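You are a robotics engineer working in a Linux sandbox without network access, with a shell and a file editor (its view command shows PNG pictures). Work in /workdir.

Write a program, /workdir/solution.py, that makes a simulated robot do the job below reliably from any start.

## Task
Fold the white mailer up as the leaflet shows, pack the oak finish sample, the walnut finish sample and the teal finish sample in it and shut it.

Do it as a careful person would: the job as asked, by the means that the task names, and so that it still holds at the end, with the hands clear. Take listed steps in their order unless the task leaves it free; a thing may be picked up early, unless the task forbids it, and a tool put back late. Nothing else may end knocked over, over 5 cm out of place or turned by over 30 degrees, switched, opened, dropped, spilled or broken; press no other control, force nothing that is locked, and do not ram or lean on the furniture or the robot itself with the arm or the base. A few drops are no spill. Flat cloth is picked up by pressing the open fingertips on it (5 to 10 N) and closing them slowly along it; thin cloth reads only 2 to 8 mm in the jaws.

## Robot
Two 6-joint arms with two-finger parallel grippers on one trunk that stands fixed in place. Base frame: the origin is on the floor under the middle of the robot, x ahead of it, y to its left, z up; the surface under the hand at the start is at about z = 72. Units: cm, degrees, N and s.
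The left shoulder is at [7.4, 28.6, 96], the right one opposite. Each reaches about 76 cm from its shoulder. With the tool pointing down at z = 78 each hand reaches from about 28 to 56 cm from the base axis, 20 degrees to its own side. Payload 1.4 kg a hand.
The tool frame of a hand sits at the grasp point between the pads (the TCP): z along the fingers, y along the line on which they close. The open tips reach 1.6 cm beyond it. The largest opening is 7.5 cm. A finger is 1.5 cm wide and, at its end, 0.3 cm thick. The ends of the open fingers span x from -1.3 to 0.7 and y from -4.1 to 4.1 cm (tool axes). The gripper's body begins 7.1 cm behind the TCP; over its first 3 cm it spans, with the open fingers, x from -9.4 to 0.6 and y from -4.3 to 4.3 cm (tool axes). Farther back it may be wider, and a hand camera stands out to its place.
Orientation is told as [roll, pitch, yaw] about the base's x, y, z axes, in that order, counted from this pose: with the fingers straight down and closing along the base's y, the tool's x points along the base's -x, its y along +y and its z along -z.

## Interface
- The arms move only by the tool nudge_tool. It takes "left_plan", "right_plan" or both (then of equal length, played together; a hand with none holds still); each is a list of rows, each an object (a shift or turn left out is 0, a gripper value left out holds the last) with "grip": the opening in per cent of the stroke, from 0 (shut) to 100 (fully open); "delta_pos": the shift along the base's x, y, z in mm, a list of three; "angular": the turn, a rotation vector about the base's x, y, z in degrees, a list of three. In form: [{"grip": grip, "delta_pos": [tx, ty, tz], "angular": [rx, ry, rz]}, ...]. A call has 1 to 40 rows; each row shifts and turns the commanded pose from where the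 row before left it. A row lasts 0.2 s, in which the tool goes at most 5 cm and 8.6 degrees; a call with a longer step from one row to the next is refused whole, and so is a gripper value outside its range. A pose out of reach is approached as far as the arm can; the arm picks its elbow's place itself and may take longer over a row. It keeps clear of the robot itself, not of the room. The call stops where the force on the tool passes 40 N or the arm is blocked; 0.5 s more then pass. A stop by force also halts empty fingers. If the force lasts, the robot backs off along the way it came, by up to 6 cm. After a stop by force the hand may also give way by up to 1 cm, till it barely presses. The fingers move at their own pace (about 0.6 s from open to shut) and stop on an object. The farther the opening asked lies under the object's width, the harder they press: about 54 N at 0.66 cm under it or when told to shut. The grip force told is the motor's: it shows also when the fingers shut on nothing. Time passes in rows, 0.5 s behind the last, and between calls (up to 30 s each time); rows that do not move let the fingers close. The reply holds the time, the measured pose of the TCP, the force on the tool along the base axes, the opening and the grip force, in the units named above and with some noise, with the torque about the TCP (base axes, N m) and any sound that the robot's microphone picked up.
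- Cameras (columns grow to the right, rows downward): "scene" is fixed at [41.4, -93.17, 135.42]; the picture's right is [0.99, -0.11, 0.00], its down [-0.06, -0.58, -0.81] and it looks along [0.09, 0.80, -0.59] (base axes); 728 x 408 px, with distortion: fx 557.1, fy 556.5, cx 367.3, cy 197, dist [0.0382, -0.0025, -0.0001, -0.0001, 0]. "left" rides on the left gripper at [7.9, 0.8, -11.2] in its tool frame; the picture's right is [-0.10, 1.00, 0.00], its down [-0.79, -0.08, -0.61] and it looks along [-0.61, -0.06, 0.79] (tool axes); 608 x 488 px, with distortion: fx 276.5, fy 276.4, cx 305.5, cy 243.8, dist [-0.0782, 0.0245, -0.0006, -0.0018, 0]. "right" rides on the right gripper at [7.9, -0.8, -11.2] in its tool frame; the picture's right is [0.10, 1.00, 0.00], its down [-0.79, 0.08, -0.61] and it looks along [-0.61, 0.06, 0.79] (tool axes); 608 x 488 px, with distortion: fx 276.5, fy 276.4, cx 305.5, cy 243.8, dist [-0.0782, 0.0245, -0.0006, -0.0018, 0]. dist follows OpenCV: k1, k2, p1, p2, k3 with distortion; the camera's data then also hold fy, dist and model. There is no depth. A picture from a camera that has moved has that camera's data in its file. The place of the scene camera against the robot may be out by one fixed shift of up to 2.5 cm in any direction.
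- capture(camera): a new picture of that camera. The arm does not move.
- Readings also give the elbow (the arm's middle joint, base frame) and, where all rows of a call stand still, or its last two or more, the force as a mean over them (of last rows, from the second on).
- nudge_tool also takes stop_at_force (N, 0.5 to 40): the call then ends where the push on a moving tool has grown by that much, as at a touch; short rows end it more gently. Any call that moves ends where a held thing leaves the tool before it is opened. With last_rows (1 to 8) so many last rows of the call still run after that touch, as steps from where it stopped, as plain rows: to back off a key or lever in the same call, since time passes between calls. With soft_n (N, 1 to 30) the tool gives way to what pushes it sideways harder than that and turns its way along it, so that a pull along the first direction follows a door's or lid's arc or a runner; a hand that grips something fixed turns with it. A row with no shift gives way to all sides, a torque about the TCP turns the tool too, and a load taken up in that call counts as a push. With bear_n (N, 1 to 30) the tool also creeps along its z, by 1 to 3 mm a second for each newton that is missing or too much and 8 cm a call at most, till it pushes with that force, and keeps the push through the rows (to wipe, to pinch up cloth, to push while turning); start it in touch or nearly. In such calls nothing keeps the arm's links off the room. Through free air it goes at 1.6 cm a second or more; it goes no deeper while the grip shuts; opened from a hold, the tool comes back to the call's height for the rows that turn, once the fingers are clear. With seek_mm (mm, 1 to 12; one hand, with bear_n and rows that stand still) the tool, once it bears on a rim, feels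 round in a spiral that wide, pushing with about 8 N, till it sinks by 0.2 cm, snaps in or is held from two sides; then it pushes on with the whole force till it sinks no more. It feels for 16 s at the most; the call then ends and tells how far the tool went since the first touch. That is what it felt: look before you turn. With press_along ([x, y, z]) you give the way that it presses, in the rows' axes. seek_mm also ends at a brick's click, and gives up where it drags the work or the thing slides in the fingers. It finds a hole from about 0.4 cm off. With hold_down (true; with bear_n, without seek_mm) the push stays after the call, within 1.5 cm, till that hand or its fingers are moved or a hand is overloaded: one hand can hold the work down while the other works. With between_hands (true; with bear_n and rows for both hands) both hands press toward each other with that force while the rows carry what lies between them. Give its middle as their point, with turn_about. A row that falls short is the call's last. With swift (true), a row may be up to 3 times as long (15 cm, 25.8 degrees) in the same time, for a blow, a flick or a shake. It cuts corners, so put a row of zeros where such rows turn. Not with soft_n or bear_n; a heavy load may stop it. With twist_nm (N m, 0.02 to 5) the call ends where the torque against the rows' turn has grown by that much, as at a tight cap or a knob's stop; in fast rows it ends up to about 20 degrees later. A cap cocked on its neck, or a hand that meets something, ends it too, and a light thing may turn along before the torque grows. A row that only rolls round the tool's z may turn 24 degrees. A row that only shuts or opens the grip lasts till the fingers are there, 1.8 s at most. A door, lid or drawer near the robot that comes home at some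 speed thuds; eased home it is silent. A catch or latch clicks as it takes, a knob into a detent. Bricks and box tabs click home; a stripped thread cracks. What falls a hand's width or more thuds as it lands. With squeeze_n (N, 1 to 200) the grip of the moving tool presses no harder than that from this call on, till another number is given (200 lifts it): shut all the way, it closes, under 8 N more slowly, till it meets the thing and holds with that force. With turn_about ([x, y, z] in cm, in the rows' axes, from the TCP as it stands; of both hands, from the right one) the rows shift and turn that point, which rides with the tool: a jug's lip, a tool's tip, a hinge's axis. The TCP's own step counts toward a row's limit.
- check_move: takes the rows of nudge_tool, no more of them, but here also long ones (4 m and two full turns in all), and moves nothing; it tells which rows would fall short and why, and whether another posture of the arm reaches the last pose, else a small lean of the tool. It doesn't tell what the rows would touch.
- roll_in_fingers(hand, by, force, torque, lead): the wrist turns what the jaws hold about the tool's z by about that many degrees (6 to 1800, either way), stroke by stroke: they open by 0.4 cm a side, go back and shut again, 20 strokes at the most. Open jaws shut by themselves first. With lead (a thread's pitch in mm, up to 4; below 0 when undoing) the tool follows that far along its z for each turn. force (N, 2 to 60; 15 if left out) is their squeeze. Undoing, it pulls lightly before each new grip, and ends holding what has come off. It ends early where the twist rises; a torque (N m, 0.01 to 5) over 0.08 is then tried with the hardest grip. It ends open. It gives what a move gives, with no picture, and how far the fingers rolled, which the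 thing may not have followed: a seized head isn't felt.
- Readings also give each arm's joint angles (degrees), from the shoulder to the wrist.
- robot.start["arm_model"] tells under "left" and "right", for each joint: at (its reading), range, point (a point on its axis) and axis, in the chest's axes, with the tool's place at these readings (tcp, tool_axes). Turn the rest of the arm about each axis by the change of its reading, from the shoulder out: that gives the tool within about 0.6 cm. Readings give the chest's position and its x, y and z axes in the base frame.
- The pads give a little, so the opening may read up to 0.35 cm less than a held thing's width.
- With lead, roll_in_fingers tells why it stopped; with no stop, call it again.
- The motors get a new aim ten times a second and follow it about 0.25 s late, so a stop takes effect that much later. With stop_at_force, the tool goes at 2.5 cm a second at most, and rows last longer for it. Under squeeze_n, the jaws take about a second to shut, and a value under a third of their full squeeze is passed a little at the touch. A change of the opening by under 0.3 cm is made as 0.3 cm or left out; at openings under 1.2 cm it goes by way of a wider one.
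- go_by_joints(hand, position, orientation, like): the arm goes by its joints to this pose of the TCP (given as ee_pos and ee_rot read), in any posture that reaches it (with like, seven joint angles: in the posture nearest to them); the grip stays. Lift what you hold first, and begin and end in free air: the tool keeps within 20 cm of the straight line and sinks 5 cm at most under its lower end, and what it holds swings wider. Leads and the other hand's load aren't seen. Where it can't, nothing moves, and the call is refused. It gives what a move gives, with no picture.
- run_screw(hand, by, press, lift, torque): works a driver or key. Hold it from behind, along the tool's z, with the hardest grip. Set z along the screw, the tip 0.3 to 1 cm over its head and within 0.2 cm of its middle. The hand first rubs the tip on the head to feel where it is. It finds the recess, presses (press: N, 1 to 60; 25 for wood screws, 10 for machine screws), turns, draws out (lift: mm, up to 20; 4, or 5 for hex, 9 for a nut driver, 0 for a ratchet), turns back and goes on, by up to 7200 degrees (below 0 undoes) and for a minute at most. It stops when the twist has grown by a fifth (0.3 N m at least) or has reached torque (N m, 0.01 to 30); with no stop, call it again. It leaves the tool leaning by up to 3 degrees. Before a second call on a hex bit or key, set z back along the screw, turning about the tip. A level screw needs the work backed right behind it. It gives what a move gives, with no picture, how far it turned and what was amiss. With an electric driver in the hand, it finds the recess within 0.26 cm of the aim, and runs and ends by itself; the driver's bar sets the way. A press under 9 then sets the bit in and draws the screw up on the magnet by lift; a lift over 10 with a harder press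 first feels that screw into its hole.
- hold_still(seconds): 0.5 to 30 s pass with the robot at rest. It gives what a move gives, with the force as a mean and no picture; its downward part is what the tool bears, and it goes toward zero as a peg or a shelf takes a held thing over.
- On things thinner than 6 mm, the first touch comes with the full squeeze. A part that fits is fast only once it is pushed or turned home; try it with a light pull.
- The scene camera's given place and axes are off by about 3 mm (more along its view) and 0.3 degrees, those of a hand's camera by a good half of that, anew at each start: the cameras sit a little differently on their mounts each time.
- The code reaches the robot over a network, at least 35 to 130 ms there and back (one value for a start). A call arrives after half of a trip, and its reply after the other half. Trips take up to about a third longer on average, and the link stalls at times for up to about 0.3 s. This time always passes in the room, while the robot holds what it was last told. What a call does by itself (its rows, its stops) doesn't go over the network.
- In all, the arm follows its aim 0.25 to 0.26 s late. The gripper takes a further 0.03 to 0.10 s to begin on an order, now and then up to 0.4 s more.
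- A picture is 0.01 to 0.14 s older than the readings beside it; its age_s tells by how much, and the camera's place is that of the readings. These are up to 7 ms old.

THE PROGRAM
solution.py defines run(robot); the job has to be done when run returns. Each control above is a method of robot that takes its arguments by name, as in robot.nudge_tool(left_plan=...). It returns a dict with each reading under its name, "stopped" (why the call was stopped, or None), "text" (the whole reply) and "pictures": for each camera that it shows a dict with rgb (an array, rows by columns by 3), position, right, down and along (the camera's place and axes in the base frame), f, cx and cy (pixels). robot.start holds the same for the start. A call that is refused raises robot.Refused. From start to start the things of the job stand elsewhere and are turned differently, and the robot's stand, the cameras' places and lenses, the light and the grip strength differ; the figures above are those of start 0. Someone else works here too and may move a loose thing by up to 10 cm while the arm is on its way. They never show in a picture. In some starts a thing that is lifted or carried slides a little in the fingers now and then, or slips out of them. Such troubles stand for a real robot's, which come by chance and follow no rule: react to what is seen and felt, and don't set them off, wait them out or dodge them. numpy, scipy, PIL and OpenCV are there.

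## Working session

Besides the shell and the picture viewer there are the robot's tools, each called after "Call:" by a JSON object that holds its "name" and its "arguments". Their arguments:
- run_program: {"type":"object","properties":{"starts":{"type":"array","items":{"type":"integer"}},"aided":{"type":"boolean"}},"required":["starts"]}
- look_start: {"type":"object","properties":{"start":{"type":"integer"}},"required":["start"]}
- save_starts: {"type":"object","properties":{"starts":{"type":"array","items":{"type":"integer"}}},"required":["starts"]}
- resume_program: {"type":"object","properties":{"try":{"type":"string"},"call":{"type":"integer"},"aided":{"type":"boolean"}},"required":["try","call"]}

Start 0 reads:
t: 0.0
left_ee_pos: [27.08, 3.88, 93.38]
left_ee_rot: [0.1, -0.2, -0.1]
left_force: [-0.5, -0.2, -0.3]
left_ft_torque: [-0.01, 0.01, 0.02]
left_opening: 7.5
left_finger_force: 0.1
left_joint angles: [45.8, 20.9, 0.0, 90.2, 68.8, 90.2, 45.8]
left_elbow: [13.99, 21.8, 120.7]
right_ee_pos: [31.55, -23.66, 95.49]
right_ee_rot: [0.3, 0.0, -0.1]
right_force: [-0.6, 0.5, -0.5]
right_ft_torque: [0.02, -0.02, 0.0]
right_opening: 7.5
right_finger_force: 0.0
right_joint angles: [11.8, 7.7, 0.0, 102.1, 70.2, 89.7, 11.9]
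right_elbow: [11.41, -28.9, 122.2]
chest position: [0.01, -0.02, 95.99]
chest axes: [[1.0, 0.0, 0.0], [0.0, 1.0, 0.0], [0.0, 0.0, 1.0]]
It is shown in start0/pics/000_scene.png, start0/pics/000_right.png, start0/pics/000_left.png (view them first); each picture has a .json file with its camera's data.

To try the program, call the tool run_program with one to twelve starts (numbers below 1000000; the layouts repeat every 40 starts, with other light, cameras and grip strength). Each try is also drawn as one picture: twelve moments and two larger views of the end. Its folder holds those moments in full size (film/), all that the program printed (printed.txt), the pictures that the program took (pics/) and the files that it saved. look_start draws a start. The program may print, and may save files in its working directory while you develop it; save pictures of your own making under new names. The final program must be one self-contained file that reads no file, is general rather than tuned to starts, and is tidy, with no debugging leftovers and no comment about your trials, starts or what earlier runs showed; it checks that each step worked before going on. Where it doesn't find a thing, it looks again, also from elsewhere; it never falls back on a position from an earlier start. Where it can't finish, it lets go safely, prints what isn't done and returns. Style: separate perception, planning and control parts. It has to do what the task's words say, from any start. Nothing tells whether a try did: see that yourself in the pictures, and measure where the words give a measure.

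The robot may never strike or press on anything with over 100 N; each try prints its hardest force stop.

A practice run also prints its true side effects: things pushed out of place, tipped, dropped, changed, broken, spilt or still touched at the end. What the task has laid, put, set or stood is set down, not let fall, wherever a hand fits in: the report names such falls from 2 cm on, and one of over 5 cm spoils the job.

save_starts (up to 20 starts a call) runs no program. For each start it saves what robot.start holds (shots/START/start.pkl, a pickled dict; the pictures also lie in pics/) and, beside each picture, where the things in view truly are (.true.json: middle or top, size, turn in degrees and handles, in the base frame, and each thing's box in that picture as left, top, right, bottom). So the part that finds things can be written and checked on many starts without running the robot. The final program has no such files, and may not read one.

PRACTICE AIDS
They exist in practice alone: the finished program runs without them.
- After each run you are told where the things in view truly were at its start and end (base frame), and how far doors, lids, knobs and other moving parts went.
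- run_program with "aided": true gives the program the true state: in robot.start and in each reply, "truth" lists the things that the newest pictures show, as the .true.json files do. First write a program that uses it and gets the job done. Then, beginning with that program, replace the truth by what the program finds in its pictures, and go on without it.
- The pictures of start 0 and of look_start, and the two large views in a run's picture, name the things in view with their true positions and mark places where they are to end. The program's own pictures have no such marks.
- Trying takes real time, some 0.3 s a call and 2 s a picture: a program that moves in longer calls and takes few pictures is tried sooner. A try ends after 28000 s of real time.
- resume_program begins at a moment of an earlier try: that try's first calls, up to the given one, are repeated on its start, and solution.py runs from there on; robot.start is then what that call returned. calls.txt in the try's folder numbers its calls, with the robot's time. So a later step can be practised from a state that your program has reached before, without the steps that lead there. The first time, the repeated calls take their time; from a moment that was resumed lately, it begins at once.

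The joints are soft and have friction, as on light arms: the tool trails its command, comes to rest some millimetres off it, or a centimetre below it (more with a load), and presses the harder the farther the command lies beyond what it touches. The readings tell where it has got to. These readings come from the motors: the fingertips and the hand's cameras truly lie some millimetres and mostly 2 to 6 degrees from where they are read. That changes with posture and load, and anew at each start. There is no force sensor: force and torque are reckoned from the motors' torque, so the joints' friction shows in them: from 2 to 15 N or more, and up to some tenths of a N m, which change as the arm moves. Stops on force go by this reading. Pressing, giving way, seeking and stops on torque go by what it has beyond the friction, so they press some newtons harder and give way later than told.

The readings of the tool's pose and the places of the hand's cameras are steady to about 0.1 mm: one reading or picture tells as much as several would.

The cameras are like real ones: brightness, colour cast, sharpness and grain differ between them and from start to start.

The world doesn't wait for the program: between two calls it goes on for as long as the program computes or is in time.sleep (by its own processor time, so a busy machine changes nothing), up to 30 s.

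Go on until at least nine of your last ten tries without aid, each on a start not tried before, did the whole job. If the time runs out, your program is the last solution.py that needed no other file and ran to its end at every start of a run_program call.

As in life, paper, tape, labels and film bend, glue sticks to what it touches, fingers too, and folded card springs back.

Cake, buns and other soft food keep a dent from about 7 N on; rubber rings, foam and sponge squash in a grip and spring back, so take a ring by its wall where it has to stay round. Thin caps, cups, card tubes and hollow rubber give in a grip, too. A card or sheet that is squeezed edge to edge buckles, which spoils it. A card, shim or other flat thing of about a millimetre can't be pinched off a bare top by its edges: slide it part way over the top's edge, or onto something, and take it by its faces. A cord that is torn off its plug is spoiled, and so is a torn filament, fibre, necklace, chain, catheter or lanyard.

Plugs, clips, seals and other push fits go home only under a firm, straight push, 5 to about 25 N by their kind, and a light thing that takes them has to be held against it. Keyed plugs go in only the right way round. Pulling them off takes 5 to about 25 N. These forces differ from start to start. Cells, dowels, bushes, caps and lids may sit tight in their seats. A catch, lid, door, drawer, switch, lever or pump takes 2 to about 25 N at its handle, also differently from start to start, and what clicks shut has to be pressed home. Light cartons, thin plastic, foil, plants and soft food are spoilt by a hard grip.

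```bash
cd /workdir; ls -laR . | head -50; cat start0/pics/*.json
```

```text
.:
total 16
drwxr-xr-x  4 agent agent 4096 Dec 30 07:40 .
drwxr-xr-x 22 root  root  4096 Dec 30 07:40 ..
drwxr-xr-x  2 agent agent 4096 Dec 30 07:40 pics
drwxr-xr-x  3 agent agent 4096 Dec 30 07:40 start0

./pics:
total 8
drwxr-xr-x 2 agent agent 4096 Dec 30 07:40 .
drwxr-xr-x 4 agent agent 4096 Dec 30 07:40 ..

./start0:
total 12
drwxr-xr-x 3 agent agent 4096 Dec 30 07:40 .
drwxr-xr-x 4 agent agent 4096 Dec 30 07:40 ..
drwxr-xr-x 2 agent agent 4096 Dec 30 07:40 pics

./start0/pics:
total 1268
drwxr-xr-x 2 agent agent   4096 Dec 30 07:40 .
drwxr-xr-x 3 agent agent   4096 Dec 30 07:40 ..
-rw-r--r-- 1 agent agent    273 Jan  1  1970 000_left.json
-rw-r--r-- 1 agent agent 403071 Jan  1  1970 000_left.png
-rw-r--r-- 1 agent agent    275 Jan  1  1970 000_right.json
-rw-r--r-- 1 agent agent 413971 Jan  1  1970 000_right.png
-rw-r--r-- 1 agent agent    275 Jan  1  1970 000_scene.json
-rw-r--r-- 1 agent agent 454184 Jan  1  1970 000_scene.png
{"position": [19.19, 4.57, 104.5], "right": [0.0981, 0.9951, 0.0011], "down": [0.784, -0.0779, 0.6158], "along": [0.613, -0.0595, -0.7879], "f": 276.5, "cx": 305.5, "cy": 243.8, "fy": 276.4, "dist": [-0.0782, 0.0245, -0.0006, -0.0018, 0], "model": "radial", "age_s": 0.025}{"position": [23.7, -24.5, 106.74], "right": [-0.0962, 0.9953, 0.0042], "down": [0.7868, 0.0734, 0.6128], "along": [0.6097, 0.0623, -0.7902], "f": 276.5, "cx": 305.5, "cy": 243.8, "fy": 276.4, "dist": [-0.0782, 0.0245, -0.0006, -0.0018, 0], "model": "radial", "age_s": 0.037}{"position": [41.4, -93.17, 135.42], "right": [0.9939, -0.1103, 0.0], "down": [-0.0649, -0.5844, -0.8088], "along": [0.0893, 0.8039, -0.588], "f": 557.1, "cx": 367.3, "cy": 197.0, "fy": 556.5, "dist": [0.0382, -0.0025, -0.0001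, -0.0001, 0], "model": "radial", "age_s": 0.042}
```

View /workdir/start0/pics/000_scene.png

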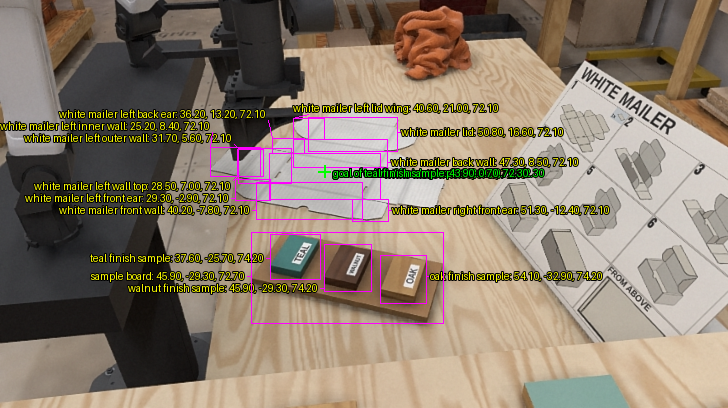

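View /workdir/start0/pics/000_right.png

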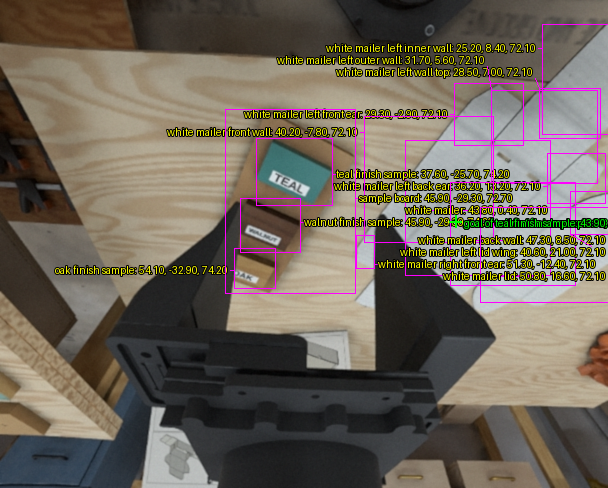

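View /workdir/start0/pics/000_left.png

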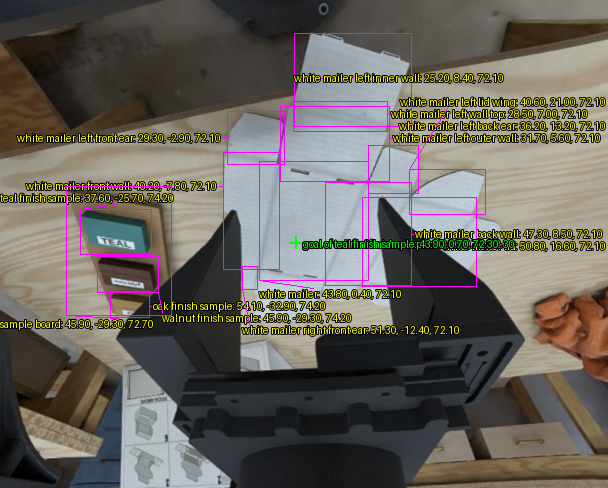

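Call:
{"name": "save_starts", "arguments": {"starts": [0,1,2,3,4,5,6,7,8,9,10,11,12,13,14,15,16,17,18,19]}}

```text
shots/0: start.pkl, pics/000_scene.true.json, pics/000_right.true.json, pics/000_left.true.json
shots/1: start.pkl, pics/000_scene.true.json, pics/000_right.true.json, pics/000_left.true.json
shots/2: start.pkl, pics/000_scene.true.json, pics/000_right.true.json, pics/000_left.true.json
shots/3: start.pkl, pics/000_scene.true.json, pics/000_right.true.json, pics/000_left.true.json
shots/4: start.pkl, pics/000_scene.true.json, pics/000_right.true.json, pics/000_left.true.json
shots/5: start.pkl, pics/000_scene.true.json, pics/000_right.true.json, pics/000_left.true.json
shots/6: start.pkl, pics/000_scene.true.json, pics/000_right.true.json, pics/000_left.true.json
shots/7: start.pkl, pics/000_scene.true.json, pics/000_right.true.json, pics/000_left.true.json
shots/8: start.pkl, pics/000_scene.true.json, pics/000_right.true.json, pics/000_left.true.json
shots/9: start.pkl, pics/000_scene.true.json, pics/000_right.true.json, pics/000_left.true.json
shots/10: start.pkl, pics/000_scene.true.json, pics/000_right.true.json, pics/000_left.true.json
shots/11: start.pkl, pics/000_scene.true.json, pics/000_right.true.json, pics/000_left.true.json
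shots/12: start.pkl, pics/000_scene.true.json, pics/000_right.true.json, pics/000_left.true.json
shots/13: start.pkl, pics/000_scene.true.json, pics/000_right.true.json, pics/000_left.true.json
shots/14: start.pkl, pics/000_scene.true.json, pics/000_right.true.json, pics/000_left.true.json
shots/15: start.pkl, pics/000_scene.true.json, pics/000_right.true.json, pics/000_left.true.json
shots/16: start.pkl, pics/000_scene.true.json, pics/000_right.true.json, pics/000_left.true.json
shots/17: start.pkl, pics/000_scene.true.json, pics/000_right.true.json, pics/000_left.true.json
shots/18: start.pkl, pics/000_scene.true.json, pics/000_right.true.json, pics/000_left.true.json
shots/19: start.pkl, pics/000_scene.true.json, pics/000_right.true.json, pics/000_left.true.json
```

```bash
cd /workdir; ls -R shots | head -40; nproc; free -g; python3 -c "import cv2,scipy,numpy,sys;print(cv2.__version__,scipy.__version__,numpy.__version__,sys.version)"; pip list 2>/dev/null
```

```text
shots:
0
1
10
11
12
13
14
15
16
17
18
19
2
3
4
5
6
7
8
9

shots/0:
pics
start.pkl

shots/0/pics:
000_left.json
000_left.png
000_left.true.json
000_right.json
000_right.png
000_right.true.json
000_scene.json
000_scene.png
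000_scene.true.json

shots/1:
pics
start.pkl
2
               total        used        free      shared  buff/cache   available
Mem:               3           0           3           0           0           3
Swap:              0           0           0
4.12.0 1.16.1 2.3.5 3.13.15 (main, Aug  5 2026, 12:25:43) [GCC 15.3.0]
```

Call:
{"name": "save_starts", "arguments": {"starts": [20,21,22,23,24,25,26,27,28,29,30,31,32,33,34,35,36,37,38,39]}}

```text
shots/20: start.pkl, pics/000_scene.true.json, pics/000_right.true.json, pics/000_left.true.json
shots/21: start.pkl, pics/000_scene.true.json, pics/000_right.true.json, pics/000_left.true.json
shots/22: start.pkl, pics/000_scene.true.json, pics/000_right.true.json, pics/000_left.true.json
shots/23: start.pkl, pics/000_scene.true.json, pics/000_right.true.json, pics/000_left.true.json
shots/24: start.pkl, pics/000_scene.true.json, pics/000_right.true.json, pics/000_left.true.json
shots/25: start.pkl, pics/000_scene.true.json, pics/000_right.true.json, pics/000_left.true.json
shots/26: start.pkl, pics/000_scene.true.json, pics/000_right.true.json, pics/000_left.true.json
shots/27: start.pkl, pics/000_scene.true.json, pics/000_right.true.json, pics/000_left.true.json
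shots/28: start.pkl, pics/000_scene.true.json, pics/000_right.true.json, pics/000_left.true.json
shots/29: start.pkl, pics/000_scene.true.json, pics/000_right.true.json, pics/000_left.true.json
shots/30: start.pkl, pics/000_scene.true.json, pics/000_right.true.json, pics/000_left.true.json
shots/31: start.pkl, pics/000_scene.true.json, pics/000_right.true.json, pics/000_left.true.json
shots/32: start.pkl, pics/000_scene.true.json, pics/000_right.true.json, pics/000_left.true.json
shots/33: start.pkl, pics/000_scene.true.json, pics/000_right.true.json, pics/000_left.true.json
shots/34: start.pkl, pics/000_scene.true.json, pics/000_right.true.json, pics/000_left.true.json
shots/35: start.pkl, pics/000_scene.true.json, pics/000_right.true.json, pics/000_left.true.json
shots/36: start.pkl, pics/000_scene.true.json, pics/000_right.true.json, pics/000_left.true.json
shots/37: start.pkl, pics/000_scene.true.json, pics/000_right.true.json, pics/000_left.true.json
shots/38: start.pkl, pics/000_scene.true.json, pics/000_right.true.json, pics/000_left.true.json
shots/39: start.pkl, pics/000_scene.true.json, pics/000_right.true.json, pics/000_left.true.json
```

```bash
cd /workdir; cat shots/0/pics/000_scene.true.json; echo; python3 -c "
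import pickle
d=pickle.load(open('shots/0/start.pkl','rb'))
for k,v in d.items():
    if k=='pictures':
        for c,p in v.items(): print(c,{a:(b if a!='rgb' else b.shape) for a,b in p.items()})
    else: print(k,':',v)
"; which gcc g++ cc clang; python3 -c "help('modules')" 2>/dev/null | tail -70
```

```text
{"time_s": 0.0, "things": [{"name": "white mailer", "centre": [43.8, 0.4, 72.1], "size": [19.6, 11.3, 0.3], "yaw": -23.0, "tilt": 0, "foot_top_z": [72.0, 72.3], "box": [269, 153, 380, 199]}, {"name": "oak finish sample", "centre": [54.1, -32.9, 74.2], "size": [8.0, 5.2, 1.6], "yaw": 66.0, "tilt": 0, "foot_top_z": [73.4, 75.0], "box": [380, 255, 426, 303]}, {"name": "white mailer inside", "top": [43.9, 0.7, 72.3], "size": [15.2, 8.6], "yaw": -23.0}, {"name": "walnut finish sample", "centre": [45.9, -29.3, 74.2], "size": [8.0, 5.2, 1.6], "yaw": 66.0, "tilt": 0, "foot_top_z": [73.4, 75.0], "box": [324, 244, 371, 291]}, {"name": "teal finish sample", "centre": [37.6, -25.7, 74.2], "size": [8.0, 5.2, 1.6], "yaw": 66.0, "tilt": 0, "foot_top_z": [73.4, 75.0], "box": [270, 234, 320, 279]}, {"name": "white mailer left wall top", "centre": [28.5, 7.0, 72.1], "moves": "turns", "axis": [0.4, 0.92, 0.0], "pivot": [28.8, 6.8, 72.1], "now": -0.0, "shut_open": [90.0, 0.0], "box": [237, 149, 263, 176]}, {"name": "white mailer left outer wall", "centre": [31.7, 5.6, 72.1], "moves": "turns", "axis": [0.4, 0.92, 0.0], "pivot": [34.7, 4.3, 72.1], "now": -0.0, "shut_open": [90.0, 0.0], "box": [238, 148, 291, 183]}, {"name": "white mailer left inner wall", "centre": [25.2, 8.4, 72.1], "handles": [[23.0, 9.4, 72.1]], "moves": "turns", "axis": [0.4, 0.92, 0.0], "pivot": [28.2, 7.1, 72.1], "now": -0.0, "shut_open": [90.0, 0.0], "box": [210, 147, 260, 176]}, {"name": "white mailer left front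 ear", "centre": [29.3, -2.9, 72.1], "handles": [[27.6, -1.8, 72.1]], "moves": "turns", "axis": [0.4, 0.92, 0.0], "pivot": [31.5, -4.1, 72.1], "now": -0.0, "shut_open": [90.0, 0.0], "box": [235, 179, 270, 200]}, {"name": "white mailer left back ear", "centre": [36.2, 13.2, 72.1], "handles": [[34.3, 13.6, 72.1]], "moves": "turns", "axis": [0.4, 0.92, 0.0], "pivot": [38.6, 12.4, 72.1], "now": 0.0, "shut_open": [90.0, 0.0], "box": [272, 138, 304, 153]}, {"name": "white mailer front wall", "centre": [40.2, -7.8, 72.1], "moves": "turns", "axis": [-0.92, 0.4, 0.0], "pivot": [41.5, -4.8, 72.1], "now": 0.0, "shut_open": [90.0, 0.0], "box": [256, 182, 362, 219]}, {"name": "sample board", "centre": [45.9, -29.3, 72.7], "size": [12.0, 28.0, 1.4], "yaw": 66.0, "tilt": 0, "foot_top_z": [72.0, 73.4], "box": [251, 232, 443, 323]}, {"name": "white mailer back wall", "centre": [47.3, 8.5, 72.1], "moves": "turns", "axis": [0.92, -0.4, 0.0], "pivot": [46.0, 5.6, 72.1], "now": -0.0, "shut_open": [90.0, 0.0], "box": [293, 139, 387, 167]}, {"name": "white mailer left lid wing", "centre": [40.6, 21.0, 72.1], "handles": [[38.8, 23.0, 72.1]], "moves": "turns", "axis": [0.4, 0.92, 0.0], "pivot": [42.7, 19.9, 72.1], "now": 0.0, "shut_open": [90.0, 0.0], "box": [293, 118, 324, 139]}, {"name": "white mailer right front ear", "centre": [51.3, -12.4, 72.1], "handles": [[53.2, -12.9, 72.1]], "moves": "turns", "axis": [-0.4, -0.92, 0.0], "pivot": [48.9, -11.6, 72.1], "now": -0.0, "shut_open": [90.0, 0.0], "box": [352, 199, 388, 221]}, {"name": "white mailer lid", "centre": [50.8, 16.6, 72.1], "moves": "turns", "axis": [0.92, -0.4, 0.0], "pivot": [48.6, 11.5, 72.1], "now": -0.0, "shut_open": [90.0, 0.0], "box": [308, 117, 397, 151]}]}
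stopped : None
text : t: 0.0
left_ee_pos: [27.08, 3.88, 93.38]
left_ee_rot: [0.1, -0.2, -0.1]
left_force: [-0.5, -0.2, -0.3]
left_ft_torque: [-0.01, 0.01, 0.02]
left_opening: 7.5
left_finger_force: 0.1
left_joint angles: [45.8, 20.9, 0.0, 90.2, 68.8, 90.2, 45.8]
left_elbow: [13.99, 21.8, 120.7]
right_ee_pos: [31.55, -23.66, 95.49]
right_ee_rot: [0.3, 0.0, -0.1]
right_force: [-0.6, 0.5, -0.5]
right_ft_torque: [0.02, -0.02, 0.0]
right_opening: 7.5
right_finger_force: 0.0
right_joint angles: [11.8, 7.7, 0.0, 102.1, 70.2, 89.7, 11.9]
right_elbow: [11.41, -28.9, 122.2]
chest position: [0.01, -0.02, 95.99]
chest axes: [[1.0, 0.0, 0.0], [0.0, 1.0, 0.0], [0.0, 0.0, 1.0]]
t : 0.0
left_ee_pos : [27.08, 3.88, 93.38]
left_ee_rot : [0.1, -0.2, -0.1]
left_force : [-0.5, -0.2, -0.3]
left_ft_torque : [-0.01, 0.01, 0.02]
left_opening : 7.5
left_finger_force : 0.1
left_joint angles : [45.8, 20.9, 0.0, 90.2, 68.8, 90.2, 45.8]
left_elbow : [13.99, 21.8, 120.7]
right_ee_pos : [31.55, -23.66, 95.49]
right_ee_rot : [0.3, 0.0, -0.1]
right_force : [-0.6, 0.5, -0.5]
right_ft_torque : [0.02, -0.02, 0.0]
right_opening : 7.5
right_finger_force : 0.0
right_joint angles : [11.8, 7.7, 0.0, 102.1, 70.2, 89.7, 11.9]
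right_elbow : [11.41, -28.9, 122.2]
chest position : [0.01, -0.02, 95.99]
chest axes : [[1.0, 0.0, 0.0], [0.0, 1.0, 0.0], [0.0, 0.0, 1.0]]
scene {'position': array([ 41.4 , -93.17, 135.42]), 'right': array([ 0.9939, -0.1103,  0.    ]), 'down': array([-0.0649, -0.5844, -0.8088]), 'along': array([ 0.0893,  0.8039, -0.588 ]), 'f': 557.1, 'cx': 367.3, 'cy': 197.0, 'fy': 556.5, 'dist': array([ 0.0382, -0.0025, -0.0001, -0.0001,  0.    ]), 'model': 'radial', 'age_s': 0.042, 'rgb': (408, 728, 3)}
right {'position': array([ 23.7 , -24.5 , 106.74]), 'right': array([-0.0962,  0.9953,  0.0042]), 'down': array([0.7868, 0.0734, 0.6128]), 'along': array([ 0.6097,  0.0623, -0.7902]), 'f': 276.5, 'cx': 305.5, 'cy': 243.8, 'fy': 276.4, 'dist': array([-0.0782,  0.0245, -0.0006, -0.0018,  0.    ]), 'model': 'radial', 'age_s': 0.037, 'rgb': (488, 608, 3)}
left {'position': array([ 19.19,   4.57, 104.5 ]), 'right': array([0.0981, 0.9951, 0.0011]), 'down': array([ 0.784 , -0.0779,  0.6158]), 'along': array([ 0.613 , -0.0595, -0.7879]), 'f': 276.5, 'cx': 305.5, 'cy': 243.8, 'fy': 276.4, 'dist': array([-0.0782,  0.0245, -0.0006, -0.0018,  0.    ]), 'model': 'radial', 'age_s': 0.025, 'rgb': (488, 608, 3)}
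arm_model : {'left': {'at': [45.83, 20.93, 0.0, 90.2, 68.76, 90.23, 45.78], 'range': [[-148.0, 173.0], [-88.0, 118.0], [0.0, 0.0], [2.0, 175.0], [-88.0, 88.0], [2.0, 178.0], [-118.0, 118.0]], 'point': [[6.0, 30.0, -4.09], [7.39, 28.56, 0.0], [7.39, 28.56, 0.0], [13.96, 21.8, 24.66], [31.39, 3.86, 21.43], [34.16, 1.02, 14.04], [31.42, 3.85, 10.5]], 'axis': [[0.0, 0.0, -1.0], [0.7172, 0.6968, 0.0], [0.0, 0.0, 0.0], [0.7172, 0.6968, 0.0], [0.7172, 0.6968, 0.0], [0.6968, -0.7172, 0.002], [-0.0043, -0.0013, 1.0]], 'slides': [False, False, False, False, False, False, False], 'tcp': [27.08, 3.88, -2.62], 'tool_axes': [[-1.0, 0.0009, -0.0043], [0.0009, 1.0, 0.0013], [0.0043, 0.0013, -1.0]]}, 'right': {'at': [11.76, 7.69, 0.0, 102.08, 70.19, 89.71, 11.87], 'range': [[-148.0, 173.0], [-88.0, 118.0], [0.0, 0.0], [2.0, 175.0], [-88.0, 88.0], [2.0, 178.0], [-118.0, 118.0]], 'point': [[6.0, -30.0, -4.09], [7.96, -29.59, 0.0], [7.96, -29.59, 0.0], [11.42, -28.87, 26.16], [35.98, -23.76, 23.52], [39.85, -22.95, 16.12], [35.98, -23.74, 12.59]], 'axis': [[0.0, 0.0, 1.0], [-0.2038, 0.979, 0.0], [0.0, 0.0, 0.0], [-0.2038, 0.979, 0.0], [-0.2038, 0.979, 0.0], [-0.979, -0.2038, -0.0006], [-0.0004, 0.0051, -1.0]], 'slides': [False, False, False, False, False, False, False], 'tcp': [31.57, -23.66, -0.51], 'tool_axes': [[-1.0, 0.002, 0.0004], [0.002, 1.0, 0.0051], [-0.0004, 0.0051, -1.0]]}}
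_blake2             _testclinic_limited gettext             shlex
_bz2                _testexternalinspection glfw                shutil
_codecs             _testimportmultiple glob                signal
_codecs_cn          _testinternalcapi   graphlib            site
_codecs_hk          _testlimitedcapi    grp                 smtplib
_codecs_iso2022     _testmultiphase     gzip                socket
_codecs_jp          _testsinglephase    hashlib             socketserver
_codecs_kr          _thread             heapq               sqlite3
_codecs_tw          _threading_local    hmac                sre_compile
_collections        _tokenize           html                sre_constants
_collections_abc    _tracemalloc        http                sre_parse
_colorize           _typing             idlelib             ssl
_compat_pickle      _uuid               imaplib             stat
_compression        _warnings           importlib           statistics
_contextvars        _weakref            importlib_resources string
_csv                _weakrefset         inspect             stringprep
_ctypes             _xxtestfuzz         io                  struct
_ctypes_test        _zoneinfo           ipaddress           subprocess
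_curses             abc                 itertools           symtable
_curses_panel       absl                json                sys
_datetime           antigravity         keyword             sysconfig
_dbm                argparse            linecache           syslog
_decimal            array               locale              tabnanny
_elementtree        ast                 logging             tarfile
_functools          asyncio             lzma                tempfile
_gdbm               atexit              mailbox             termios
_hashlib            base64              marshal             test
_heapq              bdb                 math                textwrap
_imp                binascii            mimetypes           this
_interpchannels     bisect              mmap                threading
_interpqueues       builtins            modulefinder        time
_interpreters       bz2                 mujoco              timeit
_io                 cProfile            multiprocessing     tkinter
_ios_support        calendar            netrc               token
_json               cmath               ntpath              tokenize
_locale             cmd                 nturl2path          tomllib
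_lsprof             code                numbers             trace
_lzma               codecs              numpy               traceback
_markupbase         codeop              opcode              tracemalloc
_md5                collections         operator            tty
_multibytecodec     colorsys            optparse            turtle
_multiprocessing    compileall          os                  turtledemo
_opcode             concurrent          pathlib             types
_opcode_metadata    configparser        pdb                 typing
_operator           contextlib          pickle              typing_extensions
_osx_support        contextvars         pickletools         unicodedata
_pickle             copy                pkgutil             unittest
_posixshmem         copyreg             platform            urllib
_posixsubprocess    csv                 plistlib            uuid
_py_abc             ctypes              poplib              venv
_pydatetime         curses              posix               warnings
_pydecimal          cv2                 posixpath           wave
_pyio               dataclasses         pprint              weakref
_pylong             datetime            profile             webbrowser
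_pyrepl             dbm                 pstats              wsgiref
_queue              decimal             pty                 xml
_random             difflib             pwd                 xmlrpc
_sha1               dis                 py_compile          xxlimited
_sha2               doctest             pyclbr              xxlimited_35
_sha3               email               pydoc               xxsubtype
_signal             encodings           pydoc_data          zipapp
_sitebuiltins       ensurepip           pyexpat             zipfile
_socket             enum                queue               zipimport
_sqlite3            errno               quopri              zipp
_sre                etils               random              zlib
_ssl                faulthandler        re                  zoneinfo

Enter any module name to get more help.  Or, type "modules spam" to search
for modules whose name or summary contain the string "spam".
which: no gcc in (/usr/local/sbin:/usr/local/bin:/usr/sbin:/usr/bin:/sbin:/bin)
which: no g++ in (/usr/local/sbin:/usr/local/bin:/usr/sbin:/usr/bin:/sbin:/bin)
which: no cc in (/usr/local/sbin:/usr/local/bin:/usr/sbin:/usr/bin:/sbin:/bin)
which: no clang in (/usr/local/sbin:/usr/local/bin:/usr/sbin:/usr/bin:/sbin:/bin)
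```

View /workdir/shots/0/pics/000_scene.png

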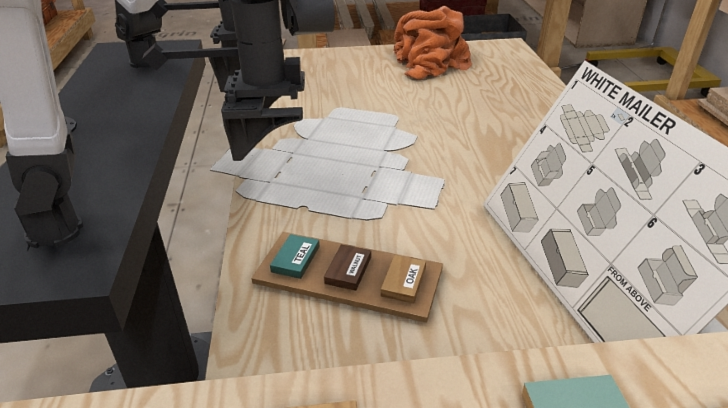

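```bash
cd /workdir; mkdir -p tmp; cat > tmp/mont.py <<'E'
import cv2,numpy as np,sys
def mont(files,cols,out,scale=1.0,labels=None):
    ims=[]
    for i,f in enumerate(files):
        im=cv2.imread(f) if isinstance(f,str) else f
        im=cv2.resize(im,None,fx=scale,fy=scale,interpolation=cv2.INTER_AREA if scale<1 else cv2.INTER_CUBIC)
        cv2.putText(im,str(labels[i] if labels else i),(5,20),0,0.7,(0,255,255),2)
        ims.append(im)
    h=max(i.shape[0] for i in ims);w=max(i.shape[1] for i in ims)
    rows=(len(ims)+cols-1)//cols
    M=np.zeros((rows*h,cols*w,3),np.uint8)
    for i,im in enumerate(ims):
        M[(i//cols)*h:(i//cols)*h+im.shape[0],(i%cols)*w:(i%cols)*w+im.shape[1]]=im
    cv2.imwrite(out,M)
E
cd tmp; python3 -c "
from mont import *
for k in range(4):
    r=list(range(k*10,k*10+10))
    mont([f'../shots/{i}/pics/000_scene.png' for i in r],3,f'sc{k}.png',0.8,r)
"
cd ..; python3 -c "
import json,pickle
for s in range(40):
    T={}
    for c in ['scene','left','right']:
        for t in json.load(open(f'shots/{s}/pics/000_{c}.true.json'))['things']: T[t['name']]=t
    d=pickle.load(open(f'shots/{s}/start.pkl','rb'))
    m=T['white mailer']; b=T.get('sample board')
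    print(s,m['centre'],m['size'],m['yaw'],'| board',b['centre'],b['yaw'],b['size'],'|',[(n[:3],T[n]['centre'][:2],T[n]['size']) for n in T if 'finish' in n], [n for n in T if 'mailer' not in n and 'sample' not in n])
"
```

```text
0 [43.8, 0.4, 72.1] [19.6, 11.3, 0.3] -23.0 | board [45.9, -29.3, 72.7] 66.0 [12.0, 28.0, 1.4] | [('oak', [54.1, -32.9], [8.0, 5.2, 1.6]), ('wal', [45.9, -29.3], [8.0, 5.2, 1.6]), ('tea', [37.6, -25.7], [8.0, 5.2, 1.6])] []
1 [46.6, 10.1, 72.1] [19.6, 11.3, 0.3] -83.0 | board [50.8, -25.8, 72.7] -85.0 [12.0, 28.0, 1.4] | [('oak', [41.8, -26.6], [8.0, 5.2, 1.6]), ('wal', [50.8, -25.8], [8.0, 5.2, 1.6]), ('tea', [59.8, -25.0], [8.0, 5.2, 1.6])] []
2 [28.4, 10.1, 72.1] [19.6, 11.3, 0.3] -57.0 | board [34.5, -27.4, 72.7] -124.0 [12.0, 28.0, 1.4] | [('oak', [27.1, -22.4], [8.0, 5.2, 1.6]), ('wal', [34.5, -27.4], [8.0, 5.2, 1.6]), ('tea', [42.0, -32.4], [8.0, 5.2, 1.6])] []Traceback (most recent call last):
  File "<string>", line 9, in <module>
    print(s,m['centre'],m['size'],m['yaw'],'| board',b['centre'],b['yaw'],b['size'],'|',[(n[:3],T[n]['centre'][:2],T[n]['size']) for n in T if 'finish' in n], [n for n in T if 'mailer' not in n and 'sample' not in n])
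                                                     ~^^^^^^^^^^
TypeError: 'NoneType' object is not subscriptable
```

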